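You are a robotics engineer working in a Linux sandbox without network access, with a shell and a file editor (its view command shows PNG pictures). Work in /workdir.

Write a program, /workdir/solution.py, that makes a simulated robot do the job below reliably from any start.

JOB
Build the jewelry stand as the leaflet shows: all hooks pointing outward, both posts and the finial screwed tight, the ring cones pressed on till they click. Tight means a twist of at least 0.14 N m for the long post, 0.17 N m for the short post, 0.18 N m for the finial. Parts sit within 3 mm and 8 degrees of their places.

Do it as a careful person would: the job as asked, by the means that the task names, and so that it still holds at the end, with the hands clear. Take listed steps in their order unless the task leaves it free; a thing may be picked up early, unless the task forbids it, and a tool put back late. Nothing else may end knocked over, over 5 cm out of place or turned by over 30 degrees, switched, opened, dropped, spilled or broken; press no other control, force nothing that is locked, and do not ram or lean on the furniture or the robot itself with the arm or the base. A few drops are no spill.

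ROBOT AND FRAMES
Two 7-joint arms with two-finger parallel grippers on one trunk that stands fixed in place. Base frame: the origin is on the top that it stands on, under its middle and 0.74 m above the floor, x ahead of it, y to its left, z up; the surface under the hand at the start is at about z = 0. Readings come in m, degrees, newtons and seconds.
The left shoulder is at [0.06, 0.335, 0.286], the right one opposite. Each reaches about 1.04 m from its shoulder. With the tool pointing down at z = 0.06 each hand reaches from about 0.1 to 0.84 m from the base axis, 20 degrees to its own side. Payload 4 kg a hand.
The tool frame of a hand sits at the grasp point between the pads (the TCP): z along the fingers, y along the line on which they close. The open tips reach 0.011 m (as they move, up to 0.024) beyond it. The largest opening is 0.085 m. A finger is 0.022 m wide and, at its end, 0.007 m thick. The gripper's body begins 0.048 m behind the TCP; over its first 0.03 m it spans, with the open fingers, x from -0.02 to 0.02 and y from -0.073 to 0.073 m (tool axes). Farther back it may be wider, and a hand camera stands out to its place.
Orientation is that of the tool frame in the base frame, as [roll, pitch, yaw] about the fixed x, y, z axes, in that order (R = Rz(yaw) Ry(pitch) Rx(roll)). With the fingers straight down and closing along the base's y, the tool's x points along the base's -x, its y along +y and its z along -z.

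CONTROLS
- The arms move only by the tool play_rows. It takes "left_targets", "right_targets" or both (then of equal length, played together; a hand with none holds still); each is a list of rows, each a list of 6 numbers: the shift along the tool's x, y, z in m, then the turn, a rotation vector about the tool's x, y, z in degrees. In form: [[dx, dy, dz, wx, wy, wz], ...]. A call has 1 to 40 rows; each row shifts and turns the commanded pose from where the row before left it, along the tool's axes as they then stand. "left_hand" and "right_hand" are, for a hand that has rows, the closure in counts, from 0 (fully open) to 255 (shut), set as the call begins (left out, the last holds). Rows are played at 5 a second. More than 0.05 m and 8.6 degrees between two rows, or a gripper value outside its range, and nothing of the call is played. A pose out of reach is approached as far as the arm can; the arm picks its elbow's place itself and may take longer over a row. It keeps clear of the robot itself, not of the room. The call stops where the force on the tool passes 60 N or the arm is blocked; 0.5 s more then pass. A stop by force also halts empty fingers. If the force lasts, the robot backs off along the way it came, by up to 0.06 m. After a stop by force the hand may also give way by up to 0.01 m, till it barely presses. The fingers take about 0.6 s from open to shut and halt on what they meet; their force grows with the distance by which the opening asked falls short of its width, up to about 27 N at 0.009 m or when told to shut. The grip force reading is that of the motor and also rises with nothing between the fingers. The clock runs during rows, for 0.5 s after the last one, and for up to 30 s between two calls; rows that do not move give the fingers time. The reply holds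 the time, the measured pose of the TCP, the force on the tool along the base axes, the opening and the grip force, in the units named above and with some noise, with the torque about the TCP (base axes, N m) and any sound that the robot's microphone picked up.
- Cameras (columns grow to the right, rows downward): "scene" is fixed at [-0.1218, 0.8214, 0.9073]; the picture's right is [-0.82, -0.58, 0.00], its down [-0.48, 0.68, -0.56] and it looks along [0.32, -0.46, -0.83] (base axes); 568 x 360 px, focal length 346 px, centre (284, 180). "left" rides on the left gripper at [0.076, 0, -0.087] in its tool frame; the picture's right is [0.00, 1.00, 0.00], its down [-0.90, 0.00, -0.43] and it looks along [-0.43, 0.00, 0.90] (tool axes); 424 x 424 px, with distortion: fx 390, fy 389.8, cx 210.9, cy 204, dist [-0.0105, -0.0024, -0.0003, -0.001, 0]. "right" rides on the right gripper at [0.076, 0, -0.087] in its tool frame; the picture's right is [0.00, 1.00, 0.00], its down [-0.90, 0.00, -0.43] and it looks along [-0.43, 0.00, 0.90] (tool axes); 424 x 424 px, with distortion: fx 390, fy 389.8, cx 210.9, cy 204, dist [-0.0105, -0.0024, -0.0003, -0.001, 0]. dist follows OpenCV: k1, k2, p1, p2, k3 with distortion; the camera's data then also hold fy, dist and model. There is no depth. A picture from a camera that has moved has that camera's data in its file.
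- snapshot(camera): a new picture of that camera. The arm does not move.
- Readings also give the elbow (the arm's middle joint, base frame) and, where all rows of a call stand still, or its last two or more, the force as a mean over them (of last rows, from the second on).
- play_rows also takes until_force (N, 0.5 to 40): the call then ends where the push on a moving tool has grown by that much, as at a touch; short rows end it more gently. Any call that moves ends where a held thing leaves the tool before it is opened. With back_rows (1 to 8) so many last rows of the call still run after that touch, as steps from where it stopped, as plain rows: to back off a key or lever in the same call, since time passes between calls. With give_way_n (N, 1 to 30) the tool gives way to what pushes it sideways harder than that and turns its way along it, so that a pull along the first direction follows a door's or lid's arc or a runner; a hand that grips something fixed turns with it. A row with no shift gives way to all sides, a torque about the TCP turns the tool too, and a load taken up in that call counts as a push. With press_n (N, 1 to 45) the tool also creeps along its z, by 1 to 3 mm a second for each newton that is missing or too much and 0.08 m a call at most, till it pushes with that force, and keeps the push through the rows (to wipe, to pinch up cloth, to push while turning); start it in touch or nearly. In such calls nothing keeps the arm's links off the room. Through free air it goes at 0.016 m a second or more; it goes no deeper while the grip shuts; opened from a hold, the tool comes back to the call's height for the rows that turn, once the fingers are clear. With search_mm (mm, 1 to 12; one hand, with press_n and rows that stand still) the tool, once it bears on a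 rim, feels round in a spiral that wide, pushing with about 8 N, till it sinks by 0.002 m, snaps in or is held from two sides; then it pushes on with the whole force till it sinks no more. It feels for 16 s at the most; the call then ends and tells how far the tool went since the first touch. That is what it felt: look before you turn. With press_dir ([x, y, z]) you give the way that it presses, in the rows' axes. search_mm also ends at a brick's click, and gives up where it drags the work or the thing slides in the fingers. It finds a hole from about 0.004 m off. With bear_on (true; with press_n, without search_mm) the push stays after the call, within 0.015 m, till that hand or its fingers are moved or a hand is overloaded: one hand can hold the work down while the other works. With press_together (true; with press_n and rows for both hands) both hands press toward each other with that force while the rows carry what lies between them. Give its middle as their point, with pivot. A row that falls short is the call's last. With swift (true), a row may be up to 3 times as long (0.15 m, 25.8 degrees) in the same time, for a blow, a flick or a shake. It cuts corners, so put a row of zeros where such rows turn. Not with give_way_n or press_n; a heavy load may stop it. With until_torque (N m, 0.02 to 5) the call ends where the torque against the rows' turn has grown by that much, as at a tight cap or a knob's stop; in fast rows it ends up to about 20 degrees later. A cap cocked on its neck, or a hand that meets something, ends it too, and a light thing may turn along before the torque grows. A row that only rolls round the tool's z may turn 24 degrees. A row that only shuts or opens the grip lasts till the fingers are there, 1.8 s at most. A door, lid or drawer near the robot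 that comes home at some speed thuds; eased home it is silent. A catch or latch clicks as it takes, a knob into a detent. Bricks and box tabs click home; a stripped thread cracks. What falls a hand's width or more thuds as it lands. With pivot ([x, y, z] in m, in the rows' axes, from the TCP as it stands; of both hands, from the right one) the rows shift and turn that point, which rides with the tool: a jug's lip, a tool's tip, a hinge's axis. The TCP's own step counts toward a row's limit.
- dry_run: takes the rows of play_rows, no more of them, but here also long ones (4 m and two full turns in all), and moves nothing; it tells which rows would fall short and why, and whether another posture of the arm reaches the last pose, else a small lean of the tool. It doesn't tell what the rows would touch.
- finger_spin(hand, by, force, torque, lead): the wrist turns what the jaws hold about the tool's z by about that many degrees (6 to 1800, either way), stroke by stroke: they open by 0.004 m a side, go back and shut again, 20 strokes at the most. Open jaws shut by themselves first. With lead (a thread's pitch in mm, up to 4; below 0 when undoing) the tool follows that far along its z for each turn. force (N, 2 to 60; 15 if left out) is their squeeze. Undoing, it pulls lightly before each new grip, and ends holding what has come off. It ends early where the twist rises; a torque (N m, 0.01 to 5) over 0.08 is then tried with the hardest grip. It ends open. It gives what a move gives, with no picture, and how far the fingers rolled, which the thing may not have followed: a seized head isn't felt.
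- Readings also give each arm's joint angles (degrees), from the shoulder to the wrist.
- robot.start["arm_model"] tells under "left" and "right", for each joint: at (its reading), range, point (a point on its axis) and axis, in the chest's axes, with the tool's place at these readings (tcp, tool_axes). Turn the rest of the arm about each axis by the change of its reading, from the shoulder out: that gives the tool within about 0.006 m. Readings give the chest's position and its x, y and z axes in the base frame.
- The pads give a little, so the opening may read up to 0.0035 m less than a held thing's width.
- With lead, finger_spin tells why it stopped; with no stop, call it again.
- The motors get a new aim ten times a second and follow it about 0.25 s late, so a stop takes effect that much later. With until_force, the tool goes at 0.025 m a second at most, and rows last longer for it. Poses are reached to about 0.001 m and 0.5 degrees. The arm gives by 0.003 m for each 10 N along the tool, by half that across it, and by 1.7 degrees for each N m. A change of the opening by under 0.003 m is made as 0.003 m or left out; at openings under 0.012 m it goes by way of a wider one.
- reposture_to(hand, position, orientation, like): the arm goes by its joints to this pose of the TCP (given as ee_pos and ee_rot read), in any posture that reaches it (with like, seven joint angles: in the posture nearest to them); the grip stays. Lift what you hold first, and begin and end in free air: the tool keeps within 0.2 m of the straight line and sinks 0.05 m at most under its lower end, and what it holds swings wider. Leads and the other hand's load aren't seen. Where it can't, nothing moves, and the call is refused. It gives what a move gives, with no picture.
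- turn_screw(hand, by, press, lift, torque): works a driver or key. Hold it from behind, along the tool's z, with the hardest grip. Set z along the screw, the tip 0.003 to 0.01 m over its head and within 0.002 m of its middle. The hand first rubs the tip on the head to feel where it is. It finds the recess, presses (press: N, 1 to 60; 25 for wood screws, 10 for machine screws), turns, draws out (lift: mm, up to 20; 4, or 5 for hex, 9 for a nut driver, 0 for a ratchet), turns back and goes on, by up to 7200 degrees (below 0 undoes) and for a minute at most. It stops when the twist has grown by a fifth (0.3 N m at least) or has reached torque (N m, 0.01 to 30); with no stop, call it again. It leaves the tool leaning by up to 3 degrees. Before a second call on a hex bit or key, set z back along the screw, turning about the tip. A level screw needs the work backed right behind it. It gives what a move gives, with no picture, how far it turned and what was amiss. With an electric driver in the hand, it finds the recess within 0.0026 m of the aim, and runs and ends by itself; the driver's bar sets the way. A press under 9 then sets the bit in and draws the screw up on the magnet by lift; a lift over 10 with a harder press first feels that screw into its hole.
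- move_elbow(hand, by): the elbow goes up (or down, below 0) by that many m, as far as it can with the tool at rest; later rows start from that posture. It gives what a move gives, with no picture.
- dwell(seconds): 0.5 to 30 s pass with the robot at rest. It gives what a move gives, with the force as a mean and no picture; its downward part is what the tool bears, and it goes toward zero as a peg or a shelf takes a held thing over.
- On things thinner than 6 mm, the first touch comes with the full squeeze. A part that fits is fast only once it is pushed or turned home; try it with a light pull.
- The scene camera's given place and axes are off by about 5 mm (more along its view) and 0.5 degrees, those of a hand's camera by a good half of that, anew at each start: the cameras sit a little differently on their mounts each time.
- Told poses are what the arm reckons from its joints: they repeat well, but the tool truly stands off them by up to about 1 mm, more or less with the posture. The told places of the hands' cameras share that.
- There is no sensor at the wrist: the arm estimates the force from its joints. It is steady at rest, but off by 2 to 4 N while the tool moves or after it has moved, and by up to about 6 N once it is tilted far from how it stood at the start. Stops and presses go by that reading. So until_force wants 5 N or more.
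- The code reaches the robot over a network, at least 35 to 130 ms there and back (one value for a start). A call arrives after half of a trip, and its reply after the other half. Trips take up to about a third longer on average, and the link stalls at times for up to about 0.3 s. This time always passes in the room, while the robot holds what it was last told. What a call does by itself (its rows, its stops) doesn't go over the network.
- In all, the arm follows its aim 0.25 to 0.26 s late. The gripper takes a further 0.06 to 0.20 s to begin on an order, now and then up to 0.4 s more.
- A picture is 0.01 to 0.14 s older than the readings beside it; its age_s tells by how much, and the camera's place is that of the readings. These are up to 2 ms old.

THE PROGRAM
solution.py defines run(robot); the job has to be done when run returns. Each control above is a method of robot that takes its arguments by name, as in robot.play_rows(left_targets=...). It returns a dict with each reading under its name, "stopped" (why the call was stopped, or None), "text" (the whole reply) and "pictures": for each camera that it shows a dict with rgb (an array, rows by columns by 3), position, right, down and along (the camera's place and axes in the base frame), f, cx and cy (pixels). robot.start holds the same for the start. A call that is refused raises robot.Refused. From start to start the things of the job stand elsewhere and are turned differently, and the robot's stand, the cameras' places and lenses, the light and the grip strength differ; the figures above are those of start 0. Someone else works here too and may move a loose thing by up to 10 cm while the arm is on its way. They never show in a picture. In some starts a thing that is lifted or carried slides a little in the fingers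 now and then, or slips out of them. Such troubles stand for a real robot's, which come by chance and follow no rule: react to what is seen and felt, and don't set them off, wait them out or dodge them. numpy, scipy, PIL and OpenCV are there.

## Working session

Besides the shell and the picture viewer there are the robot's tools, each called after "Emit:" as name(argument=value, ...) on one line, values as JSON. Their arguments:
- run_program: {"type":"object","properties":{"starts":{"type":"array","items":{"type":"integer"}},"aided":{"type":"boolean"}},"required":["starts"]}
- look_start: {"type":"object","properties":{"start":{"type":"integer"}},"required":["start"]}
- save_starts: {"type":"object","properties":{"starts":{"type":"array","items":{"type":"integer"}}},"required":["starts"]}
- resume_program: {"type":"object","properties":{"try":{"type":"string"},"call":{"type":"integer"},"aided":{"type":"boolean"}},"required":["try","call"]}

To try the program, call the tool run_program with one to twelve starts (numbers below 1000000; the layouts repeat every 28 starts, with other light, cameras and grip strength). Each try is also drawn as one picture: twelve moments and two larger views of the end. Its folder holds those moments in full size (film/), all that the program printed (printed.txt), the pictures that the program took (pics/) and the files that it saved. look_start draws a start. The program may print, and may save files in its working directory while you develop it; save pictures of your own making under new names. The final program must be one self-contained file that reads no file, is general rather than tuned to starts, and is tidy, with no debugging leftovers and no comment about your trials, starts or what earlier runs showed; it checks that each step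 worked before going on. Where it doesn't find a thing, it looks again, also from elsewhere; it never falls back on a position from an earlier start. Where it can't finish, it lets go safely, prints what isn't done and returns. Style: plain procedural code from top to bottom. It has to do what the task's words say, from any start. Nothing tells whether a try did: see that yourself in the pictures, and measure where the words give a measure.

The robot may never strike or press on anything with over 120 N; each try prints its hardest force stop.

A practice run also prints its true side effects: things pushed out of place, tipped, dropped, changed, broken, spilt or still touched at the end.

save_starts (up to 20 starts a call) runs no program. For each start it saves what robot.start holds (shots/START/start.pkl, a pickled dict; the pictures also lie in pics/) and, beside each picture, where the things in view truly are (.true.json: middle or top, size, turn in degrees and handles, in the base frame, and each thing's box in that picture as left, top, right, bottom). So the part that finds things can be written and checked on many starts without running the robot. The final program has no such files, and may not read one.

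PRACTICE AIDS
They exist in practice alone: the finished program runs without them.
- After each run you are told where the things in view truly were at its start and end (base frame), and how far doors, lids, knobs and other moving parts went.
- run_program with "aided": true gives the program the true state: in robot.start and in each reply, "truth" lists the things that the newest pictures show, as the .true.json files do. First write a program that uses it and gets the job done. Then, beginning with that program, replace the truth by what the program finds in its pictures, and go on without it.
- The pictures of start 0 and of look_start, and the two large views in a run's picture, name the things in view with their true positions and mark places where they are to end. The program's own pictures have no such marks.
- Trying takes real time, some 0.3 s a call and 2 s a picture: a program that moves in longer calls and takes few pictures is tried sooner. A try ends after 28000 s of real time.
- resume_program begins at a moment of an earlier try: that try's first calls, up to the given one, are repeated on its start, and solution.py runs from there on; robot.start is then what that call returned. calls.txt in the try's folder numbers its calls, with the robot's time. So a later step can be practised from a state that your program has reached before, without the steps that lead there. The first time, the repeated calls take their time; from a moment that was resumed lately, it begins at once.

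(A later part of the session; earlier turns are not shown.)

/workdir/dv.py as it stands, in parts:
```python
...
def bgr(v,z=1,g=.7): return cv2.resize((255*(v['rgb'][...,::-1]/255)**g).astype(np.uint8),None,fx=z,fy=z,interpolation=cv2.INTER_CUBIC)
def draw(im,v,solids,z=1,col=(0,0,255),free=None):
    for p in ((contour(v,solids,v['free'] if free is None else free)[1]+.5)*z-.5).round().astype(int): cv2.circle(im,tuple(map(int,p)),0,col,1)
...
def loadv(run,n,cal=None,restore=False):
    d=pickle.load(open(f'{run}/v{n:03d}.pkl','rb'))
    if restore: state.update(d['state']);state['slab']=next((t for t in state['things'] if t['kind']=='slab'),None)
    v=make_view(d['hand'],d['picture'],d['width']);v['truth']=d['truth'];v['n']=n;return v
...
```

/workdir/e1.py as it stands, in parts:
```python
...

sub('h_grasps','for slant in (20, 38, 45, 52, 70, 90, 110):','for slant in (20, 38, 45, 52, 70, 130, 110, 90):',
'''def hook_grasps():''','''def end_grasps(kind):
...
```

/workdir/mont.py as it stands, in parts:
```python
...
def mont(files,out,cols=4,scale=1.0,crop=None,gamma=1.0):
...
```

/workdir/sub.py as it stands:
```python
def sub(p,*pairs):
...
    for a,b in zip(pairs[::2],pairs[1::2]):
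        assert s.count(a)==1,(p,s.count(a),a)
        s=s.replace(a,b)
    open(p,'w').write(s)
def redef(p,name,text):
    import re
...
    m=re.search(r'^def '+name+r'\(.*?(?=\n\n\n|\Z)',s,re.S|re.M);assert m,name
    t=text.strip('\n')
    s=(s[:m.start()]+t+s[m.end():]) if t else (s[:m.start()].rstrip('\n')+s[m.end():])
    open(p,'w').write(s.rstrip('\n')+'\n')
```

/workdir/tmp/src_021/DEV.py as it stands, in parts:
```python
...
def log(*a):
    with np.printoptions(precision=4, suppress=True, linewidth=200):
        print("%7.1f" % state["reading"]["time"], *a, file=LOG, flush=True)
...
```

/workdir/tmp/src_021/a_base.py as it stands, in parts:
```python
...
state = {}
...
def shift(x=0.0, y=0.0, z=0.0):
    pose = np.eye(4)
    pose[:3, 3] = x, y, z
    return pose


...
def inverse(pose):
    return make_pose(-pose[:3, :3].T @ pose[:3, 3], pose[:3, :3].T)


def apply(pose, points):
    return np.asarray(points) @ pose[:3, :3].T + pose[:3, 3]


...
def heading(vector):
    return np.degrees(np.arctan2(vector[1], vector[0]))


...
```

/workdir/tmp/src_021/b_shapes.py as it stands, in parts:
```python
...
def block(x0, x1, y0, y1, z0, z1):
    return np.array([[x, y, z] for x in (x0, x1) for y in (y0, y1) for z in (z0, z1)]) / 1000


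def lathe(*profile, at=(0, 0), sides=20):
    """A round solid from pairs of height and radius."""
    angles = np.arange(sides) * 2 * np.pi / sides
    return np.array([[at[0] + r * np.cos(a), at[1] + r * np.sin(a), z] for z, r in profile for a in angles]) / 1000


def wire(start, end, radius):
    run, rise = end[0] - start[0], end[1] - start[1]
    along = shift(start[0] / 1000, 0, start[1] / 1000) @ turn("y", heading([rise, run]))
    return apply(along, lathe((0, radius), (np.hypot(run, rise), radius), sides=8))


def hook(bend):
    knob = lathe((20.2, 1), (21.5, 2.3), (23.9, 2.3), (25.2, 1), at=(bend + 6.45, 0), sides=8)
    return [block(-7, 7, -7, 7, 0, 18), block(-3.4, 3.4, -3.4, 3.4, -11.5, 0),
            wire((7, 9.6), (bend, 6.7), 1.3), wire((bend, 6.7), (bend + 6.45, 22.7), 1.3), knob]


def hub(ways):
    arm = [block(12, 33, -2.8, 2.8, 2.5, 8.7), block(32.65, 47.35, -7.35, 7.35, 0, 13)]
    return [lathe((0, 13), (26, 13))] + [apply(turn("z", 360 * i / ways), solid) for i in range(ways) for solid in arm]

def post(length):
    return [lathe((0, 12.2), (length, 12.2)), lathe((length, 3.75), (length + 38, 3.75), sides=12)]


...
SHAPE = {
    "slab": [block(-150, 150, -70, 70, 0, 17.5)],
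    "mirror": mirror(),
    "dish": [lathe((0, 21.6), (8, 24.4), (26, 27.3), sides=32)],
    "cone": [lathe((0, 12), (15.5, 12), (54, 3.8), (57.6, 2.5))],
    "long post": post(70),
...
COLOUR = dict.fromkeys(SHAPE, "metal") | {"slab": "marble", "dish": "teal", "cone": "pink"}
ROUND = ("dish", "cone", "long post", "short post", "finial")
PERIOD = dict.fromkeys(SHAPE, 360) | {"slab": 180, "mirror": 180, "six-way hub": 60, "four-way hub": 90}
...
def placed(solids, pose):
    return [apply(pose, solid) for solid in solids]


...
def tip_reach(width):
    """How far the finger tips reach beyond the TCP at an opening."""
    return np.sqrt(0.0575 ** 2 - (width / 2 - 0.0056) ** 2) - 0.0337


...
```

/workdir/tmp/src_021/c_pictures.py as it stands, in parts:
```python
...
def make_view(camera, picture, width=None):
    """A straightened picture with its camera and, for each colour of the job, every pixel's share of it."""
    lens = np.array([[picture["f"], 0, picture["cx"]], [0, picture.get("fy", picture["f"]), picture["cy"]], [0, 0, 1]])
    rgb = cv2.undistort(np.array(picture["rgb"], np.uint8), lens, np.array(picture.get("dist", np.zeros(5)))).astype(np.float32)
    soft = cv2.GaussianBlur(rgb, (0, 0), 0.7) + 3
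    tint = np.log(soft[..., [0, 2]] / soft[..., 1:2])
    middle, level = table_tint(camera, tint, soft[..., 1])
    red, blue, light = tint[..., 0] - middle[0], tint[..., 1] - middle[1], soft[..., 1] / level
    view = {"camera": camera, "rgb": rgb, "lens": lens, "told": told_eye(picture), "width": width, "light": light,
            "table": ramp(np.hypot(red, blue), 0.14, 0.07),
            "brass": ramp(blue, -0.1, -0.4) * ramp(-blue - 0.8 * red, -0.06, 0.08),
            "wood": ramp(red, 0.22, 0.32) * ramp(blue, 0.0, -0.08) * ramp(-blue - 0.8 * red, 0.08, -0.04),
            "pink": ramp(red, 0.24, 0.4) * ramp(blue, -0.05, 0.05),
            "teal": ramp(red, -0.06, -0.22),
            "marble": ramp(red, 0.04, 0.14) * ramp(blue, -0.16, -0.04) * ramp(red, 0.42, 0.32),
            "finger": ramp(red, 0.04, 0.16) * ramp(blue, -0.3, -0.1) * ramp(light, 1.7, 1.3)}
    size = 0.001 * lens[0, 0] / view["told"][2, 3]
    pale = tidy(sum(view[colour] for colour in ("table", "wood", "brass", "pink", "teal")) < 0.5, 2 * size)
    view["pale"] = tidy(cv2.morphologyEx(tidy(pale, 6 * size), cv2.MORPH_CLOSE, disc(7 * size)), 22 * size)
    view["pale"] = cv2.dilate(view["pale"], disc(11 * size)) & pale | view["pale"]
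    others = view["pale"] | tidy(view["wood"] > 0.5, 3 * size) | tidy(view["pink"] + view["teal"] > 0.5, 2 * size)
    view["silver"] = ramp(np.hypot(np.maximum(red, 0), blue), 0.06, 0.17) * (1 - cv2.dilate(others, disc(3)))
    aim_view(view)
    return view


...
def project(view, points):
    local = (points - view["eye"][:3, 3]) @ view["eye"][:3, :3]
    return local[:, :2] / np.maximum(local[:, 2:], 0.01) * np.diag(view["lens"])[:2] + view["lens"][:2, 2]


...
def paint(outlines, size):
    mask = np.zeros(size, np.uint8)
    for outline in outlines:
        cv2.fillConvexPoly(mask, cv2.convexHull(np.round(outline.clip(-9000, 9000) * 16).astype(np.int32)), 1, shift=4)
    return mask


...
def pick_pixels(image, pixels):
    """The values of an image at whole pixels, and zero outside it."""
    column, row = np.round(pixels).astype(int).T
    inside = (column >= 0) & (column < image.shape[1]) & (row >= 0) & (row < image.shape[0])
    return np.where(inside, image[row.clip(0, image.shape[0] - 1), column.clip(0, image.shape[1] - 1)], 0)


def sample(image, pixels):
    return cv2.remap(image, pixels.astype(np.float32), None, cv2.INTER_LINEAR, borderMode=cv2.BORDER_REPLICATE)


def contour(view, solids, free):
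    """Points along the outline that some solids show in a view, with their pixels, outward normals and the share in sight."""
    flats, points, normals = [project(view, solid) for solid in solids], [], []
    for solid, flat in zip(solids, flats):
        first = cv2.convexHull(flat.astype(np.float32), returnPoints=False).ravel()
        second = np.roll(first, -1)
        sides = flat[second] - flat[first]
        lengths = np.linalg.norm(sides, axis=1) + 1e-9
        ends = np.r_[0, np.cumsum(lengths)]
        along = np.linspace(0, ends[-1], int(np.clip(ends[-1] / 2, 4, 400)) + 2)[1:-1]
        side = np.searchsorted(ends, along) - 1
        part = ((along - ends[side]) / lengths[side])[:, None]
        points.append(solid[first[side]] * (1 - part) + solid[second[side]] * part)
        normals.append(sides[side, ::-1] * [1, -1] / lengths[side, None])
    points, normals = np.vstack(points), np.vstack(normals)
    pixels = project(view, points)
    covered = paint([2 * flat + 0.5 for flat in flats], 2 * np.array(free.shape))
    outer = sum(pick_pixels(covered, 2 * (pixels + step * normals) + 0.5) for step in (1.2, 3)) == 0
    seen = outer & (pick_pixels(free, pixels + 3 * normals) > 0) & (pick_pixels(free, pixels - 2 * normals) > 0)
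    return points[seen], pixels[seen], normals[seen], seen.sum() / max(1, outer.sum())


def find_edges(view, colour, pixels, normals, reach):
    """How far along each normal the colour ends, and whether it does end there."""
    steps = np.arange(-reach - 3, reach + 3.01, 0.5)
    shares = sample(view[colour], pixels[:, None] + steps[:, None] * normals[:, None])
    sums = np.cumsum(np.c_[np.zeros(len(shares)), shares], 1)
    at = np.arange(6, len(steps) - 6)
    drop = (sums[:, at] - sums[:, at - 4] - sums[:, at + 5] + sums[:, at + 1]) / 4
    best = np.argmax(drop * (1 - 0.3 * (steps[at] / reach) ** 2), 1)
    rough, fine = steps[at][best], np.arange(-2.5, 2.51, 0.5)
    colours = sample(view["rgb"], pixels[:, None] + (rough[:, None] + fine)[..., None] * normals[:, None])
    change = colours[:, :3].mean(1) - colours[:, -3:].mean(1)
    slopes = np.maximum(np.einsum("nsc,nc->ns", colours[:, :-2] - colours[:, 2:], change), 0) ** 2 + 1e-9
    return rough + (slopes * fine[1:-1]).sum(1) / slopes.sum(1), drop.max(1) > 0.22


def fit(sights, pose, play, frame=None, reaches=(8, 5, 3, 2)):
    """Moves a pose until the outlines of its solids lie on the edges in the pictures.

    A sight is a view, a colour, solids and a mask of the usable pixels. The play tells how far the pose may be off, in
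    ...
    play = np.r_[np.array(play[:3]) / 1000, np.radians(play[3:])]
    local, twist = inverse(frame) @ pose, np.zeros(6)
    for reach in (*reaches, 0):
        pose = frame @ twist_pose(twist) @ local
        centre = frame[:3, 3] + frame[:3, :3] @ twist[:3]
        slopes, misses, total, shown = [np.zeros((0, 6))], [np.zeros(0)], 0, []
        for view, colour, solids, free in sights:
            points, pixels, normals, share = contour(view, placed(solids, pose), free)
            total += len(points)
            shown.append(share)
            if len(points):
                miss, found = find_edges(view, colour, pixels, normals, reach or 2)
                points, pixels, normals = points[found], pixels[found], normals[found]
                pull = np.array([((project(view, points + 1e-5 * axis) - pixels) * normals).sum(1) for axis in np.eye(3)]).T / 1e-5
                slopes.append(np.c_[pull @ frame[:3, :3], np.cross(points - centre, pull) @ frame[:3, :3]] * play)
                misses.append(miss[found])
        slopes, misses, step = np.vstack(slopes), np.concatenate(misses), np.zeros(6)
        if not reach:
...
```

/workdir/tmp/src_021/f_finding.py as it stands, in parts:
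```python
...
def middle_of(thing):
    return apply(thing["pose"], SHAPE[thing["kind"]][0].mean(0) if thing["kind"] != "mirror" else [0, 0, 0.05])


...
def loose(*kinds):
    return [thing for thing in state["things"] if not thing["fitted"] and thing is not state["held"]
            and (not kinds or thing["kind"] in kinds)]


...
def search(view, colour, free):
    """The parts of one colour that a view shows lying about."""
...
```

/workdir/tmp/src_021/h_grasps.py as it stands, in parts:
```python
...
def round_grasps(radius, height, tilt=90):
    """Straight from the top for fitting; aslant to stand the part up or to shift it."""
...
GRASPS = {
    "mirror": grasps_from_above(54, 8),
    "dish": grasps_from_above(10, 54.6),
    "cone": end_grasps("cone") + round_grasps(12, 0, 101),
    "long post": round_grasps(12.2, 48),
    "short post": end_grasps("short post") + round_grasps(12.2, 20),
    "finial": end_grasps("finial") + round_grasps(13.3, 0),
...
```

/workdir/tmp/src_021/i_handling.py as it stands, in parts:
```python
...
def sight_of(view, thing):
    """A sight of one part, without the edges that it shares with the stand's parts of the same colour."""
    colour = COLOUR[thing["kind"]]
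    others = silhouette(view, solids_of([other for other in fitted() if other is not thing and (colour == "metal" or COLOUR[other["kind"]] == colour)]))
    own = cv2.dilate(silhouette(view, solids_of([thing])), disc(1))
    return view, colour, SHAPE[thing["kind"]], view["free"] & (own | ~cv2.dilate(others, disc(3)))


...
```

```bash
cd /workdir && cat sub.py && cat > e4.py <<'EOF'
from sub import *
sub('b_shapes','''[lathe((0, 12.2), (length, 12.2)), lathe((length, 3.75), (length + 38, 3.75), sides=12)]''','''[lathe((0, 12.5), (length, 12.5)), lathe((length, 3.88), (length + 38, 3.88))]''')
sub('h_grasps','round_grasps(12.2, 48)','round_grasps(12.4, 48)','round_grasps(12.2, 20)','round_grasps(12.4, 20)')
redef('c_pictures','contour','''def contour(view, solids, free):
    """Points along the outline that some solids show in a view, with their pixels, outward normals and the share in sight."""
    flats, points, normals = [project(view, solid) for solid in solids], [], []
    for solid, flat in zip(solids, flats):
        first = cv2.convexHull(flat.astype(np.float32), returnPoints=False).ravel()
        second = np.roll(first, -1)
        sides = flat[second] - flat[first]
        lengths = np.linalg.norm(sides, axis=1) + 1e-9
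        ends = np.r_[0, np.cumsum(lengths)]
        along = np.linspace(0, ends[-1], int(np.clip(ends[-1] / 2, 4, 400)) + 2)[1:-1]
        side = np.searchsorted(ends, along) - 1
        part = ((along - ends[side]) / lengths[side])[:, None]
        points.append(solid[first[side]] * (1 - part) + solid[second[side]] * part)
        normals.append(sides[side, ::-1] * [1, -1] / lengths[side, None])
    points, normals = np.vstack(points), np.vstack(normals)
    pixels = project(view, points)
    covered = paint([2 * flat + 0.5 for flat in flats], 2 * np.array(free.shape))
    outer = sum(pick_pixels(covered, 2 * (pixels + step * normals) + 0.5) for step in (1.2, 3)) == 0
    seen = outer & (pick_pixels(free, pixels + 3 * normals) > 0) & (pick_pixels(free, pixels - 2 * normals) > 0)
    return points[seen], pixels[seen], normals[seen], seen.sum() / max(1, outer.sum())


def creases(view, box, free):
    """Points along those edges of a box that show inside its outline, with their pixels and normals."""
    ray = view["eye"][:3, 3] - box
    corner = np.argmin(np.linalg.norm(ray, axis=1))
    edges = np.array([box[corner ^ bit] - box[corner] for bit in (1, 2, 4)])
    facing = -edges @ ray[corner] > 0.2 * np.linalg.norm(edges, axis=1) * np.linalg.norm(ray[corner])
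    found = [np.zeros((0, 7))]
    for axis in np.flatnonzero(np.roll(facing, 1) & np.roll(facing, -1)):
        side = np.diff(project(view, box[corner] + np.outer([0, 1], edges[axis])), axis=0)[0]
        points = box[corner] + np.outer(np.linspace(0.1, 0.9, int(np.linalg.norm(side) / 2.5) + 1), edges[axis])
        found.append(np.c_[points, project(view, points), np.tile(side[::-1] * [1, -1] / (np.linalg.norm(side) + 1e-9), (len(points), 1))])
    found = np.vstack(found)
    return np.split(found[pick_pixels(free, found[:, 3:5]) > 0], [3, 5], axis=1)


def find_sharp_edges(view, pixels, normals, reach):
    """How far along each normal there is a sharp edge of any colour that runs the right way, and whether there is one."""
    steps, tangents = np.arange(-reach - 1.5, reach + 1.51, 0.5), normals[:, None, ::-1] * [1, -1]
    strips = [sample(view["shades"], pixels[:, None] + steps[:, None] * normals[:, None] + side * tangents) for side in (-1.5, 0, 1.5)]
    profile = sum(strips) / 3
    across = np.linalg.norm(profile[:, 4:] - profile[:, :-4], axis=2)
    along = np.linalg.norm(strips[0] - strips[2], axis=2)[:, 2:-2]
    peaks = (across[:, 1:-1] >= np.maximum(across[:, :-2], across[:, 2:])) & (across[:, 1:-1] > np.maximum(along[:, 1:-1], EDGE_LEAST))
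    merit = peaks * np.minimum(across[:, 1:-1], EDGE_CAP) * (1 - 0.5 * (steps[3:-3] / reach) ** 2)
    rows, best = np.arange(len(pixels)), merit.argmax(1)
    before, peak, after = [across[rows, best + offset] for offset in range(3)]
    return steps[3:-3][best] + np.clip(0.25 * (after - before) / (2 * peak - before - after + 1e-6), -0.3, 0.3), peaks.any(1)
EDGE_LEAST, EDGE_CAP = 0.12, 0.5
''')
sub('c_pictures','''"width": width, "light": light,''','''"width": width, "light": light,
            "shades": np.log(rgb + 0.25 * level),''',
'''    """How far along each normal the colour ends, and whether it does end there."""
''','''    """How far along each normal the colour ends, and whether it does end there."""
    if colour == "shiny":
        return find_sharp_edges(view, pixels, normals, reach)
''',
'''            total += len(points)
''','''            if colour == "shiny" and len(solids[0]) == 8:
                points, pixels, normals = map(np.vstack, zip((points, pixels, normals), creases(view, apply(pose, solids[0]), free)))
            total += len(points)
''')
EOF
python e4.py; cat > t19.py <<'EOF'
exec(open('tt.py').read())
import re
def cases(pat,runs):
    for run in runs:
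        n=0
        for l in open(run+'/log.txt').read().split('\n'):
            m=re.search(r'picture (\d+)',l)
            if m:n=int(m[1])
            if re.search(pat,l): yield run,n
if __name__=='__main__':
  for run,n in cases('grip '+sys.argv[1],sorted(glob.glob('runs/'+sys.argv[2]+'*'))):
    v=loadv(run,n,restore=True);h=state['held'];h['pose']=v['tool']@h['grip'];k=h['kind'];out=[]
    frame=v['tool']@shift(z=tip_reach(v['width'])-.007)
    for mode in ('metal','shiny'):
        s=list(sight_of(v,h));s[1]=mode
        if mode=='shiny': s[3]=v['free']
        m0=fit([s],h['pose'],(.3,.1,.3,.1,.3,.1),frame,(3,2))[1]
        p,m,sh=fit([s],h['pose'],(3,.3,3,.5,6,.5),frame,(12,8,5,3,2) if mode=='metal' else (5,3,2,2));c=inverse(frame)@p@inverse(h['pose'])@frame
        out.append('%.2f %.2f %4.1f %4.1f %4.1f|'%(m0,m,c[0,3]*1e3,c[2,3]*1e3,Rotation.from_matrix(c[:3,:3]).as_rotvec(degrees=True)[1]))
    print(run[-1],n,[i for i,g in enumerate(GRASPS[k]) if np.allclose(g['tool'],h['grasp']['tool'])],*out)
EOF
python t19.py "short hook" 021; echo; python t19.py "long hook" 021
```

```text
def sub(p,*pairs):
    p='/workdir/src/'+p+('' if p.endswith('.py') else '.py');s=open(p).read()
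    for a,b in zip(pairs[::2],pairs[1::2]):
        assert s.count(a)==1,(p,s.count(a),a)
        s=s.replace(a,b)
    open(p,'w').write(s)
def redef(p,name,text):
    import re
    p='/workdir/src/'+p+('' if p.endswith('.py') else '.py');s=open(p).read()
    m=re.search(r'^def '+name+r'\(.*?(?=\n\n\n|\Z)',s,re.S|re.M);assert m,name
    t=text.strip('\n')
    s=(s[:m.start()]+t+s[m.end():]) if t else (s[:m.start()].rstrip('\n')+s[m.end():])
    open(p,'w').write(s.rstrip('\n')+'\n')
0 106 [1] 0.50 0.48 -0.6  0.2 -0.8| 0.79 0.72 -2.1  0.9  1.8|
0 110 [10] 0.17 0.34 -0.6  0.8  7.2| 0.55 0.75  0.4  0.2  5.6|
0 112 [0] 0.00 0.00  0.0  0.0  0.0| 0.63 0.61 -0.6 -1.6  5.0|
0 115 [14] 0.29 0.35 -0.6  0.2  1.9| 0.48 0.73 -4.6  5.4 -2.1|
0 117 [0] 0.07 0.07  0.1  0.2 -0.2| 0.50 0.74  1.7 -1.3 -3.5|
4 96 [0] 0.00 0.03 -1.9 -1.5 -2.3| 0.69 0.70 -0.6 -0.3  0.5|
4 99 [0] 0.07 0.07  0.0  0.2 -0.2| 0.58 0.63  1.4 -0.7 -4.1|
4 102 [0] 0.18 0.21  0.0  1.1 -1.3| 0.46 0.60 -0.2  1.8 -2.7|

0 46 [5] 0.73 0.86 -0.7 -0.8  0.2| 0.73 0.75 -0.7  0.5  0.4|
0 49 [0] 0.76 0.74 -0.6 -0.5  3.4| 0.77 0.79 -0.9 -0.5  3.1|
0 52 [7] 0.83 0.84 -0.4 -0.8  1.2| 0.63 0.80 -0.3  1.3 -2.6|
0 54 [0] 0.35 0.63  1.3  1.0 -5.2| 0.47 0.50  0.3 -1.2  1.1|
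0 55 [0] 0.76 0.80 -0.6 -1.0  2.7| 0.80 0.78 -0.5 -1.1  2.3|
0 57 [0] 0.59 0.68  0.8  0.7 -4.9| 0.66 0.76  0.3 -0.4 -1.0|
0 60 [14] 0.68 0.76 -0.9 -0.0 -0.7| 0.59 0.83 -3.2  3.7 -3.1|
0 62 [0] 0.36 0.50 -0.4  0.7  0.0| 0.66 0.81 -0.1  0.6 -1.7|
0 75 [10] 0.50 0.79 -0.2  1.7  3.0| 0.54 0.59 -0.0  0.1 -2.3|
0 77 [2] 0.81 0.85 -0.5 -0.2  2.0| 0.80 0.84 -0.5 -0.1  2.0|
2 42 [17] 0.67 0.92 -3.8  3.7 -1.1| 0.55 0.86 -3.4  2.8 -0.3|
2 58 [1] 0.71 0.82 -0.5 -0.6  1.7| 0.77 0.85 -0.8 -0.2  1.2|
2 61 [5] 0.79 0.83 -0.6 -0.4  0.5| 0.85 0.75 -0.4  0.6 -1.6|
2 64 [12] 0.68 0.74 -1.7  1.2 -3.6| 0.73 0.72 -0.8 -0.4 -4.1|
2 66 [0] 0.65 0.71  0.1 -0.8  2.2| 0.81 0.82  0.1 -1.1  2.8|
2 69 [17] 0.69 0.91 -4.0  4.3 -1.2| 0.67 0.91 -3.8  3.6 -0.1|
2 71 [2] 0.66 0.74 -0.3 -0.8  4.5| 0.82 0.86  0.5 -0.4 -0.3|
2 74 [7] 0.79 0.82 -0.9 -0.7  1.2| 0.79 0.82 -0.1 -0.5 -0.8|
2 76 [2] 0.71 0.73  0.0 -0.2  1.4| 0.81 0.80  0.2 -0.5  0.3|
3 56 [41] 0.70 0.92  1.2 -8.1 -1.6| 0.65 0.91 -0.0 -0.1 -2.1|
4 51 [5] 0.63 0.83 -0.8 -1.3  0.4| 0.59 0.68  0.1 -0.4 -1.7|
4 54 [4] 0.55 0.68 -0.6 -0.4  2.1| 0.67 0.74 -0.2 -0.8  0.2|
4 57 [4] 0.76 0.74 -0.0 -0.3  3.9| 0.73 0.78 -0.1 -1.1  3.8|
4 60 [19] 0.58 0.80 -0.7 -1.3  8.8| 0.59 0.71  0.8 -0.4 -2.5|
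4 61 [19] 0.86 0.86  0.0 -0.0 -2.5| 0.75 0.85 -0.3  0.4 -2.4|
4 63 [19] 0.55 0.79 -0.7 -1.6  9.0| 0.60 0.72  0.6 -0.5 -2.5|
4 64 [19] 0.80 0.86 -0.0  0.0 -3.0| 0.73 0.82 -0.2  0.2 -2.8|
4 66 [19] 0.60 0.81 -1.3 -0.2  9.4| 0.45 0.76  0.3  0.7 -3.9|
4 71 [10] 0.32 0.35  1.4 -3.3 -8.2| 0.67 0.66 -0.1  0.5  0.8|
4 73 [0] 0.45 0.44 -2.7  3.4  0.6| 0.65 0.81 -0.1  0.7 -2.7|
4 82 [21] 0.62 0.74  1.3 -0.9 -2.0| 0.71 0.83  0.3 -0.7  0.7|
```

```bash
cd /workdir && cat > t20.py <<'EOF'
exec(open('tt.py').read())
ims=[];z=2.2
for run,n in ((0,54),(4,63),(2,69),(0,112),(0,115),(0,110)):
    v=loadv(f'runs/021_start{run}',n,restore=True);h=state['held'];p=v['tool']@h['grip'];k=h['kind']
    im=bgr(v,z);S=placed(SHAPE[k],p);draw(im,v,S,z)
    for q in ((creases(v,S[0],v['free'])[1]+.5)*z-.5).round().astype(int): cv2.circle(im,tuple(map(int,q)),0,(255,0,0),1)
    c=project(v,np.vstack(S));c=((c.min(0)+c.max(0))/2*z).astype(int).clip(310,int(424*z)-310)
    c[1]=int(270*z)
    ims.append(im[c[1]-170:c[1]+150,c[0]-310:c[0]+310].copy())
mont(ims,'tmp/a.png',cols=2)
EOF
python t20.py
```

```text
(no output)
```

View /workdir/tmp/a.png

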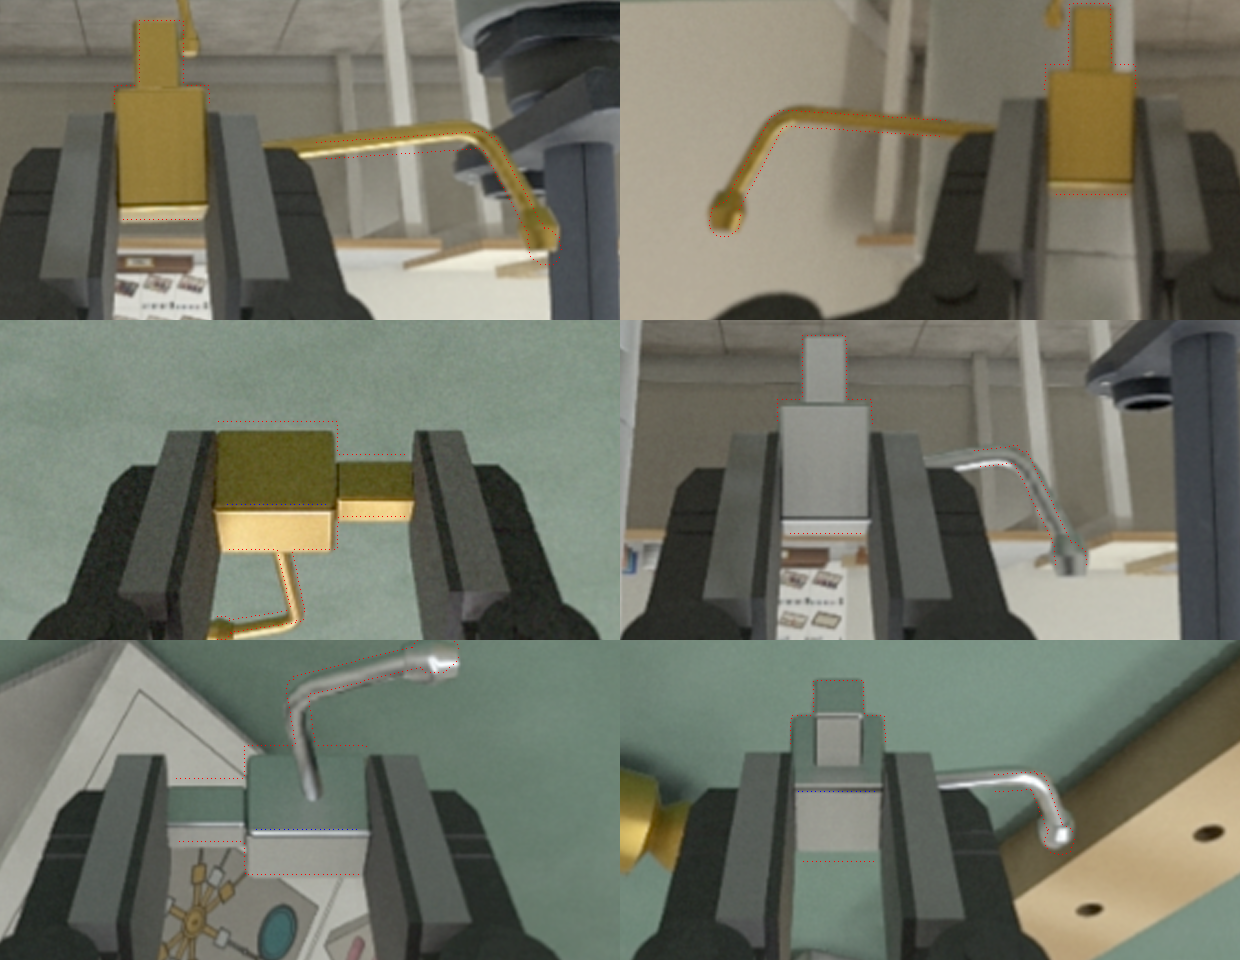

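```bash
cd /workdir && cat > t21.py <<'EOF'
exec(open('t19.py').read().split("if __name__")[0])
from scipy.optimize import least_squares
def bevelled(x,z0,z1,c):
    return np.vstack([block(-x+c*(i!=0),x-c*(i!=0),-x+c*(i!=1),x-c*(i!=1),z0+c*(i!=2),z1-c*(i!=2)) for i in range(3)])
def model(q,bend):
    c,p,L,r,z0,x1,z1,x2,z2,x3,z3,kr,kl,cp=q
    a=heading([z3-z2,x3-x2])
    knob=apply(shift((bend+x3)/1000,0,z3/1000),lathe((-kl,.45*kr),(-.5*kl,kr),(.5*kl,kr),(kl,.45*kr),sides=8))
    return [bevelled(7,0,18,c),bevelled(p,-L,0.5,cp),wire((7,z0),(bend+x1,z1),r),wire((bend+x1,z1),(bend+x2,z2),r),wire((bend+x2,z2),(bend+x3,z3),r),knob]
_cr=creases
def creases(view,box,free): return _cr(view,apply(CUR[0],block(-6.7,6.7,-6.7,6.7,.3,17.7)),free)
q0=np.array([.6,3.5,12,1.3,9.6,-2,6.7,1,8.5,6.45,22.7,2.3,2.4,.4])
D=[];runs=sorted(glob.glob('runs/021*'))
for k in ('long hook','short hook'):
    for run,n in cases('grip '+k,runs):
        v=loadv(run,n,restore=True);h=state['held'];D.append([v,k,v['tool']@h['grip'],v['tool']@shift(z=tip_reach(v['width'])-.007),(.6,.3,.6,.5,1.5,.5)])
    for run,n in cases('spot '+k+' 0.[5-9]',runs):
        v=loadv(run,n,restore=True);th=min(loose(k),key=lambda t:np.linalg.norm(middle_of(t)[:2]-apply(v['tool'],[0,0,.07])[:2]))
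        p,m,_=fit([(v,'metal',SHAPE[k],v['free'])],th['pose'],(4,4,.3,.2,.2,6))
        if m>.5 and p[2,3]<.009: D.append([v,k,p,shift(*p[:3,3]),(2,2,.5,1,1,3)])
print(len(D))
q=q0.copy();B={'long hook':50,'short hook':30}
def pts(v,S,pose):
    # contour points with solid index + barycentric tracking by nearest edge
    P,px,N,_=contour(v,placed(S,pose),v['free']);return P,px,N
for it in range(6):
    A=np.zeros((len(q),len(q)));b=np.zeros(len(q));ms=[]
    for d in D:
        v,k,p0,fr,play=d;S=model(q,B[k])
        pose,m,_=fit([(v,'shiny',S,v['free'])],p0,play,fr,(4,3,2));ms.append(m)
        if m<.5: continue
        P,px,N=pts(v,S,pose);miss,found=find_edges(v,'shiny',px,N,2)
        px,N,P,miss=px[found],N[found],P[found],miss[found]
        flats=[project(v,s) for s in placed(S,pose)]
        own=np.argmin([[abs(cv2.pointPolygonTest(cv2.convexHull(f.astype(np.float32)),tuple(map(float,x)),True)) for x in px] for f in flats],0)
        def support(S2):
            F=[project(v,s) for s in placed(S2,pose)];out=np.zeros(len(px))
            for i,f in enumerate(F):
                H=cv2.convexHull(f.astype(np.float32))
                for j in np.flatnonzero(own==i): out[j]=cv2.pointPolygonTest(H,tuple(map(float,px[j])),True)
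            return out
        s0=support(S);J=np.array([(support(model(q+.05*e,B[k]))-s0)/.05 for e in np.eye(len(q))]).T
        pull=np.array([((project(v,P+1e-5*a)-px)*N).sum(1) for a in np.eye(3)]).T/1e-5
        K=np.c_[pull@fr[:3,:3],np.cross(P-fr[:3,3],pull)@fr[:3,:3]]*np.r_[np.array(play[:3])/1000,np.radians(play[3:])]
        w=1/(1+(miss/.7)**2);Kw=K*w[:,None];M=np.diag(w)-Kw@np.linalg.solve(K.T@Kw+2*np.eye(6),Kw.T)
        A+=J.T@M@J;b+=J.T@M@miss
    q=q+np.linalg.solve(A+20*np.eye(len(q)),b)*1.3;q[[0,-1]]=q[[0,-1]].clip(.02,2)
    print(round(np.mean(ms),3),q.round(2))
EOF
sed -i 's/^def creases(view,box,free).*//' t21.py; python t21.py
```

```text
78
0.792 [ 0.93  3.43 11.9   1.28  9.66 -2.14  6.57  1.08  8.57  6.55 22.52  2.25  2.61  0.44]
0.807 [ 1.01  3.43 11.83  1.26  9.68 -2.22  6.5   1.16  8.66  6.63 22.37  2.19  2.77  0.42]
0.819 [ 1.03  3.42 11.81  1.25  9.68 -2.3   6.43  1.21  8.66  6.68 22.27  2.15  2.87  0.42]
0.82 [ 1.03  3.42 11.82  1.24  9.65 -2.35  6.36  1.23  8.64  6.72 22.19  2.1   2.91  0.42]
0.824 [ 1.04  3.42 11.81  1.24  9.64 -2.37  6.31  1.25  8.63  6.77 22.14  2.06  2.92  0.42]
0.823 [ 1.04  3.42 11.81  1.23  9.63 -2.38  6.27  1.27  8.61  6.79 22.11  2.04  2.92  0.41]
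```

```bash
cd /workdir && cat > e5.py <<'EOF'
from sub import *
redef('b_shapes','hook','''def hook(bend):
    body = np.vstack([block(-7, 7, -6, 6, 1, 17), block(-6, 6, -7, 7, 1, 17), block(-6, 6, -6, 6, 0, 18)])
    knob = lathe((19.2, 0.9), (20.6, 2.05), (23.6, 2.05), (25, 0.9), at=(bend + 6.8, 0), sides=8)
    path = [(7, 9.65), (bend - 2.4, 6.3), (bend + 1.3, 8.6), (bend + 6.8, 22.1)]
    return [body, block(-3.3, 3.3, -3.3, 3.3, -11.7, 0), *[wire(start, end, 1.25) for start, end in zip(path, path[1:])], knob]


HOOK_BLOCK = block(-6.7, 6.7, -6.7, 6.7, 0.3, 17.7)
''')
sub('c_pictures','''            if colour == "shiny" and len(solids[0]) == 8:
                points, pixels, normals = map(np.vstack, zip((points, pixels, normals), creases(view, apply(pose, solids[0]), free)))
''','''            if colour == "shiny" and any(solids is SHAPE[kind] for kind in HOOKS):
                points, pixels, normals = map(np.vstack, zip((points, pixels, normals), creases(view, apply(pose, HOOK_BLOCK), free)))
''')
sub('b_shapes','''ROUND = (''','''HOOKS = ("long hook", "short hook")
ROUND = (''')
EOF
python e5.py; cat > t22.py <<'EOF'
exec(open('t19.py').read().split("if __name__")[0])
def desc(frame,p,p0):
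    c=inverse(frame)@p@inverse(p0)@frame
    return '%4.1f %4.1f %4.1f'%(c[0,3]*1e3,c[2,3]*1e3,Rotation.from_matrix(c[:3,:3]).as_rotvec(degrees=True)[1])
for run,n in cases('grip '+sys.argv[1],sorted(glob.glob('runs/'+sys.argv[2]+'*'))):
    v=loadv(run,n,restore=True);h=state['held'];p0=h['pose']=v['tool']@h['grip'];k=h['kind'];out=[]
    frame=v['tool']@shift(z=tip_reach(v['width'])-.007)
    s=[(v,'shiny',SHAPE[k],v['free'])]
    p,m,_=fit(s,p0,(.4,.2,.4,.3,1,.3),frame,(4,3,2));out.append('%.2f %s|'%(m,desc(frame,p,p0)))
    t=time.time()
    fs=[fit(s,frame@shift(x/1000,0,z/1000)@inverse(frame)@p0,(2,.2,2,.3,4,.3),frame,(6,4,3,2)) for x in (-6,-3,0,3,6) for z in (-6,-3,0,3,6)]
    p,m,_=max(fs,key=lambda f:f[1]);out.append('%.2f %s|'%(m,desc(frame,p,p0)))
    print(run[-8:],n,k[:7],[i for i,g in enumerate(GRASPS[k]) if np.allclose(g['tool'],h['grasp']['tool'])],*out,round(time.time()-t,1))
EOF
python t22.py "" 021 | sort -k3,4 -s | cut -c1-100 | awk '{print}' | sed 's/^1_start//'
```

```text
0 25 cone [10] 0.98 -0.0 -0.3  0.9| 1.00 -1.3  1.7  5.4| 0.1
2 31 cone [10] 0.97 -0.0 -0.2  0.9| 0.98 -1.5  1.9  5.3| 0.1
2 38 cone [10] 1.00 -0.1 -0.4  0.5| 1.00 -1.2  1.0  4.9| 0.1
2 49 cone [10] 0.94  0.0 -0.2  0.3| 0.95  1.0 -1.5 -2.7| 0.1
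3 33 cone [10] 0.91 -0.3 -0.5  0.8| 0.98 -0.5 -0.3  1.5| 0.1
3 40 cone [10] 0.94 -0.3 -0.3  0.6| 0.98 -2.1  2.4  6.3| 0.1
3 47 cone [10] 0.95 -0.2 -0.3  0.2| 0.98  0.5 -1.3 -0.9| 0.1
4 29 cone [10] 0.93 -0.1 -0.5  1.3| 0.96 -0.1 -0.5  2.4| 0.1
4 34 cone [10] 0.98 -0.5 -0.6  0.8| 0.98 -0.2 -1.1  0.2| 0.1
0 30 cone [11] 0.98 -0.1  0.0  0.5| 1.00 -0.6  0.8  1.2| 0.1
0 37 cone [11] 0.94  0.2  0.1  0.4| 0.94  0.3  0.0  0.3| 0.1
4 41 cone [11] 0.92  0.2 -0.3  1.1| 0.94  0.9 -1.2  0.1| 0.1
0 23 cone [14] 0.97 -0.4  0.5  1.0| 0.97 -1.7  2.3 -2.1| 0.1
2 36 cone [14] 0.82 -0.5 -0.2  0.2| 0.83 -1.5  1.3 -2.6| 0.1
2 47 cone [14] 0.78 -0.6 -0.1  0.5| 0.99 -1.7  1.9  0.8| 0.1
3 38 cone [14] 0.94 -0.5 -0.2  0.1| 1.00 -1.4  1.6  1.8| 0.1
3 45 cone [14] 0.88 -0.9 -0.3  0.5| 0.99 -2.4  2.0 -2.0| 0.1
4 32 cone [14] 0.18  0.1  0.1 -0.2| 0.22  1.4 -2.4 -2.8| 0.1
4 39 cone [14] 0.76 -0.6  0.2  0.8| 0.99 -1.7  2.2  1.4| 0.1
0 28 cone [16] 0.18  0.4  0.3 -0.2| 0.26 -2.4  6.1 -2.7| 0.1
0 35 cone [16] 0.94 -0.7  0.4  2.0| 0.99 -2.2  2.3 -0.6| 0.1
2 29 cone [16] 0.91 -0.0  0.6  0.9| 0.96 -1.3  2.4 -2.2| 0.1
3 31 cone [16] 0.94 -0.6 -0.0  0.9| 0.97 -1.4  1.0 -0.8| 0.1
4 27 cone [16] 0.29  0.3  0.3 -0.2| 0.42 -2.4  7.2  4.5| 0.1
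0 33 cone [20] 0.99  0.1  0.2 -0.2| 0.99 -0.3  1.4 -2.1| 0.1
3 36 cone [22] 0.93 -0.1  0.0  0.3| 0.96 -2.3  3.0 -4.2| 0.1
3 43 cone [22] 0.95  0.1  0.0 -0.0| 0.96 -1.8  2.5 -4.0| 0.1
2 34 cone [24] 0.98 -0.2 -0.2 -0.6| 0.98 -0.0 -0.6 -0.5| 0.1
3 29 cone [24] 1.00 -0.3 -0.3 -1.1| 1.00 -0.2 -0.5 -1.1| 0.1
4 37 cone [24] 0.98 -0.5 -0.2  1.1| 1.00 -0.9  0.4  0.9| 0.1
2 45 cone [6] 0.96 -0.2  0.0 -0.0| 0.96 -0.3  0.2  0.4| 0.1
2 26 dish [0] 0.88 -0.5  0.0  0.1| 0.88 -0.6  0.2 -0.0| 0.1
3 26 dish [0] 0.72  0.4 -0.2  0.3| 0.79 -1.6  6.9 -11.7| 0.1
0 20 dish [2] 0.58 -0.8  0.3  3.1| 0.86 -0.5 -0.7 -0.0| 0.1
4 22 dish [9] 0.79  0.3 -0.3 -1.3| 0.81  0.7 -1.1 -0.7| 0.1
0 127 finial [10] 0.80 -0.2 -0.1 -0.6| 0.80  0.3 -0.9 -1.6| 0.1
4 113 finial [10] 0.73  0.0 -0.0 -0.3| 0.74  0.1 -0.2 -0.6| 0.1
0 125 finial [14] 0.91 -0.4 -0.3  0.7| 0.94 -0.1 -0.7  2.0| 0.1
4 111 finial [19] 0.86  0.0  0.0 -0.5| 0.87 -0.4  0.6 -1.0| 0.1
4 93 four-wa [5] 0.87 -0.3  0.5 -0.0| 0.88 -0.4  0.7 -0.1| 0.3
0 103 four-wa [6] 0.93 -0.2 -0.2 -0.9| 0.93 -0.2 -0.2 -1.0| 0.3
0 46 long ho [5] 0.72 -0.1  0.0 -1.0| 0.76 -2.2  2.4 -0.5| 0.2
0 49 long ho [0] 0.86 -0.4 -0.1 -0.1| 0.92 -1.4 -0.0  3.1| 0.2
0 52 long ho [7] 0.90  0.2  0.3 -1.3| 0.92  0.6  0.1 -2.6| 0.2
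0 54 long ho [0] 0.63  0.1 -0.1 -0.7| 0.75  0.6  0.1  3.0| 0.2
0 55 long ho [0] 0.85 -0.5 -0.2  0.2| 0.87 -1.1 -0.7  2.9| 0.2
0 57 long ho [0] 0.81  0.1 -0.2 -0.8| 0.90  0.4  0.6 -4.3| 0.2
0 60 long ho [14] 0.88 -0.5 -0.6 -0.4| 0.89  0.2 -1.8  0.4| 0.2
0 62 long ho [0] 0.89 -0.1  0.1 -0.5| 0.89 -0.4  0.9 -1.5| 0.2
0 75 long ho [10] 0.84  0.2  0.4  2.1| 0.92 -0.5  1.6  2.9| 0.2
0 77 long ho [2] 0.89 -0.3 -0.1  0.2| 0.93 -0.7 -0.3  2.2| 0.2
2 42 long ho [17] 0.84 -0.8 -0.6  0.4| 0.93 -0.8 -0.5  0.3| 0.2
2 58 long ho [1] 0.81 -0.3 -0.2 -0.4| 0.86  0.2 -1.1 -0.2| 0.2
2 61 long ho [5] 0.86 -0.2 -0.1 -1.1| 0.84 -1.1  0.2  1.0| 0.2
2 64 long ho [12] 0.81 -0.5 -0.4 -2.2| 0.92 -0.6 -0.6  0.3| 0.3
2 66 long ho [0] 0.87  0.1  0.1 -0.1| 0.88  0.2 -1.1  1.7| 0.2
2 69 long ho [17] 0.95 -0.7 -0.6  0.5| 0.96 -2.0  1.1  0.3| 0.2
2 71 long ho [2] 0.92  0.1 -0.2  0.0| 0.92  0.5 -0.8 -0.2| 0.2
2 74 long ho [7] 0.90 -0.2 -0.3 -0.8| 0.92  0.1 -0.7 -0.7| 0.2
2 76 long ho [2] 0.90 -0.3 -0.2  0.1| 0.90 -0.2 -0.3  0.1| 0.2
3 56 long ho [41] 0.83 -0.2 -0.3  0.2| 0.89 -0.1  2.2 -5.7| 0.2
4 51 long ho [5] 0.82 -0.3 -0.3 -1.2| 0.87  0.0 -1.6 -2.1| 0.2
4 54 long ho [4] 0.77 -0.3 -0.2 -0.4| 0.84 -0.4 -0.5  0.1| 0.2
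4 57 long ho [4] 0.77 -0.0  0.2  0.5| 0.85 -0.5  0.3  1.7| 0.2
4 60 long ho [19] 0.82 -0.0 -0.2 -0.4| 0.81  0.2 -0.2 -1.2| 0.2
4 61 long ho [19] 0.91 -0.4 -0.1 -0.9| 0.95 -0.4  0.7 -3.4| 0.2
4 63 long ho [19] 0.83 -0.1 -0.3 -0.6| 0.81  0.3 -0.5 -1.6| 0.2
4 64 long ho [19] 0.90 -0.5 -0.1 -1.0| 0.92 -0.2  0.3 -3.8| 0.2
4 66 long ho [19] 0.80 -0.1  0.1 -0.3| 0.82 -0.3  0.7 -2.1| 0.2
4 71 long ho [10] 0.72 -0.0 -0.1 -0.5| 0.72 -0.0 -0.0 -0.7| 0.2
4 73 long ho [0] 0.84 -0.4  0.2 -0.7| 0.86 -0.4  0.8 -2.3| 0.2
4 82 long ho [21] 0.87 -0.1 -0.4  0.3| 0.88  0.9 -0.7 -2.2| 0.2
0 40 long po [] 0.96 -0.3  0.2 -0.4| 0.97 -2.8  3.0  1.3| 0.1
2 52 long po [] 0.99 -0.6 -0.4 -0.3| 0.99 -0.8 -0.5 -0.1| 0.1
3 50 long po [] 0.98 -0.4  0.2 -0.5| 0.98 -1.7  1.7  0.4| 0.1
4 44 long po [] 0.93  0.2  0.9 -0.6| 0.99 -1.1  2.8 -0.0| 0.1
4 19 mirror [0] 0.92 -0.2  0.1 -0.4| 0.96 -4.3  2.4  6.4| 0.4
0 17 mirror [1] 0.98 -0.2 -0.4 -0.4| 0.98 -0.1 -0.5 -0.9| 0.3
2 22 mirror [1] 0.95 -0.8 -0.8 -1.0| 0.93 -4.2  0.9  4.6| 0.3
3 21 mirror [1] 0.99 -0.2 -0.2 -0.3| 0.99 -1.6 -0.4  6.4| 0.4
0 106 short h [1] 0.77 -0.3 -0.2 -1.1| 0.72  0.2 -1.1 -1.0| 0.2
0 110 short h [10] 0.76  0.3  0.3  2.2| 0.89 -0.1  1.3  1.9| 0.2
0 112 short h [0] 0.76 -0.2 -0.2 -0.5| 0.80 -0.5 -0.9  2.1| 0.2
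0 115 short h [14] 0.76 -0.6 -0.6 -0.7| 0.81 -1.9  1.0 -0.1| 0.2
0 117 short h [0] 0.77 -0.1 -0.4 -0.6| 0.79 -0.1 -0.3 -1.2| 0.2
4 96 short h [0] 0.83 -0.4 -0.1 -0.8| 0.85 -0.7  0.3 -0.9| 0.2
4 99 short h [0] 0.61 -0.4 -0.2 -0.2| 0.73 -2.0  1.1  1.8| 0.2
4 102 short h [0] 0.62  0.2 -0.1 -0.3| 0.74  2.0 -1.4 -4.6| 0.2
0 83 short p [] 0.99 -0.5 -0.3  0.6| 1.00 -0.7 -0.2  0.6| 0.1
0 85 short p [] 0.92 -0.6 -0.4 -0.3| 0.93 -0.6 -0.4 -0.3| 0.1
0 86 short p [] 0.85 -0.3  0.4 -0.7| 0.99 -2.6  3.4  1.9| 0.1
0 88 short p [] 0.94 -0.5 -0.4 -0.1| 0.94 -0.2 -0.9 -0.5| 0.1
0 89 short p [] 0.86 -0.3  0.4 -0.7| 0.99 -2.4  3.1  1.7| 0.1
0 91 short p [] 0.94 -0.6 -0.3 -0.2| 0.93 -1.1  0.1  0.3| 0.1
0 92 short p [] 0.82  0.0  0.1  0.7| 0.96 -1.7  5.1 -0.8| 0.1
0 93 short p [] 0.70 -0.2 -0.0  0.1| 0.90 -1.9  5.1 -2.0| 0.1
0 94 short p [] 0.49 -0.4 -0.1 -0.1| 0.93 -1.2  4.1 -3.1| 0.1
0 96 short p [] 0.94 -0.6 -0.4  0.1| 0.94 -1.0  0.1  0.6| 0.1
0 97 short p [] 0.88 -0.2  0.2 -0.6| 1.00 -3.0  3.5  3.2| 0.1
0 99 short p [] 0.97 -0.8 -0.3 -0.6| 0.99 -0.6 -0.6 -0.9| 0.1
4 85 short p [] 0.94 -0.4  0.3  1.3| 0.96 -1.1  1.2  3.0| 0.1
4 87 short p [] 0.95 -0.6 -0.4 -0.3| 0.96 -0.7 -0.4 -0.2| 0.1
4 88 short p [] 0.93 -0.4  0.4 -0.5| 0.99 -2.5  3.2  1.9| 0.1
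4 90 short p [] 0.95 -0.6 -0.3 -0.3| 0.98 -1.1  0.2  0.1| 0.1
0 43 six-way [15] 0.89 -0.1  0.9 -0.5| 0.91 -0.2  1.1 -0.6| 0.3
3 53 six-way [2] 0.96  0.4  0.1 -0.2| 0.96  0.4  0.1 -0.3| 0.4
4 48 six-way [5] 0.96 -0.0 -0.2 -0.0| 0.96  0.0 -0.3  0.0| 0.4
2 55 six-way [8] 0.96 -0.3 -0.5 -0.2| 0.96 -0.3 -0.6 -0.2| 0.4
```

```bash
cd /workdir && cat > t20.py <<'EOF'
exec(open('tt.py').read())
ims=[];z=1.3
for run,n in eval(sys.argv[1]):
    v=loadv(glob.glob(f'runs/{run}*')[0],n,restore=True);h=state['held'];p=v['tool']@h['grip'];k=h['kind']
    im=bgr(v,z);S=placed(SHAPE[k],p);draw(im,v,S,z)
    ims.append(im[int(130*z):,int(50*z):int(374*z)].copy())
mont(ims,'tmp/a.png',cols=3)
EOF
python t20.py "[('021_start4',32),('021_start0',28),('021_start4',27)]"; grep -A2 -E "picture (32|27) " runs/021_start4/log.txt | cut -c1-150;  grep -A2 -E "picture (28) " runs/021_start0/log.txt | cut -c1-150; grep -h -B1 SLID runs/0[01]*/log.txt | grep grip | cut -c1-130 | head
```

```text
  235.0   #96 picture 27 right
  235.0 grip cone 0.137 0.5959 loosely 0.3885 [-0.0015 -0.0014  0.0049] [-1.3195  3.0893  1.6164]
  235.0 DOUBTFUL
--
  331.3   #139 picture 32 left
  331.3 grip cone 0.1554 0.6066 loosely 0.3 [-0.0017  0.0008  0.007 ] [  0.887  -38.5718  -0.0795]
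  331.3 DOUBTFUL
  254.9   #120 picture 28 right
  254.9 grip cone 0.0828 0.6223 loosely 0.2517 [-0.0024 -0.0016  0.0055] [ -1.5882 -10.1772   0.8633]
  254.9 DOUBTFUL
  290.8 grip 0.6806 0.618 loosely 0.8483 [-0.0016  0.0002  0.0013] [ 0.4933 -1.4139 -0.4725]
  275.7 grip 0.3385 0.6134 loosely 0.631 [ 0.0011 -0.0001 -0.0033] [-0.7859 -1.4682 -0.0199]
  306.0 grip 0.5562 0.5545 loosely 0.6959 [-0.0031  0.0004  0.0012] [ 0.4661 -4.417   0.0939]
  572.5 grip 0.7419 0.5827 loosely 0.9103 [-0.0007  0.0001 -0.0003] [-0.2873  1.5872  0.4421]
  613.1 grip 0.6959 0.5175 loosely 0.8591 [-0.      0.0001 -0.0007] [-0.2486  0.9792  0.3939]
  690.2 grip 0.5975 0.8571 loosely 0.7029 [-0.0013  0.0003  0.0013] [ 0.0653 -5.988  -0.2941]
  752.8 grip 0.6488 0.7534 loosely 0.8667 [-0.0038 -0.0001  0.004 ] [ 0.0686 -0.6826 -0.4943]
  796.8 grip 0.0169 0.7045 loosely 0.7372 [ 0.0062 -0.0001 -0.0026] [-0.1144 15.247   0.3714]
  858.0 grip 0.7384 0.7679 loosely 0.9341 [-0.0032 -0.0002  0.0038] [ 0.4977 -1.5651 -0.0366]
 1039.1 grip 0.4789 0.6714 loosely 0.776 [-0.0013  0.0001 -0.0004] [-0.9974  0.4227  1.4454]
```

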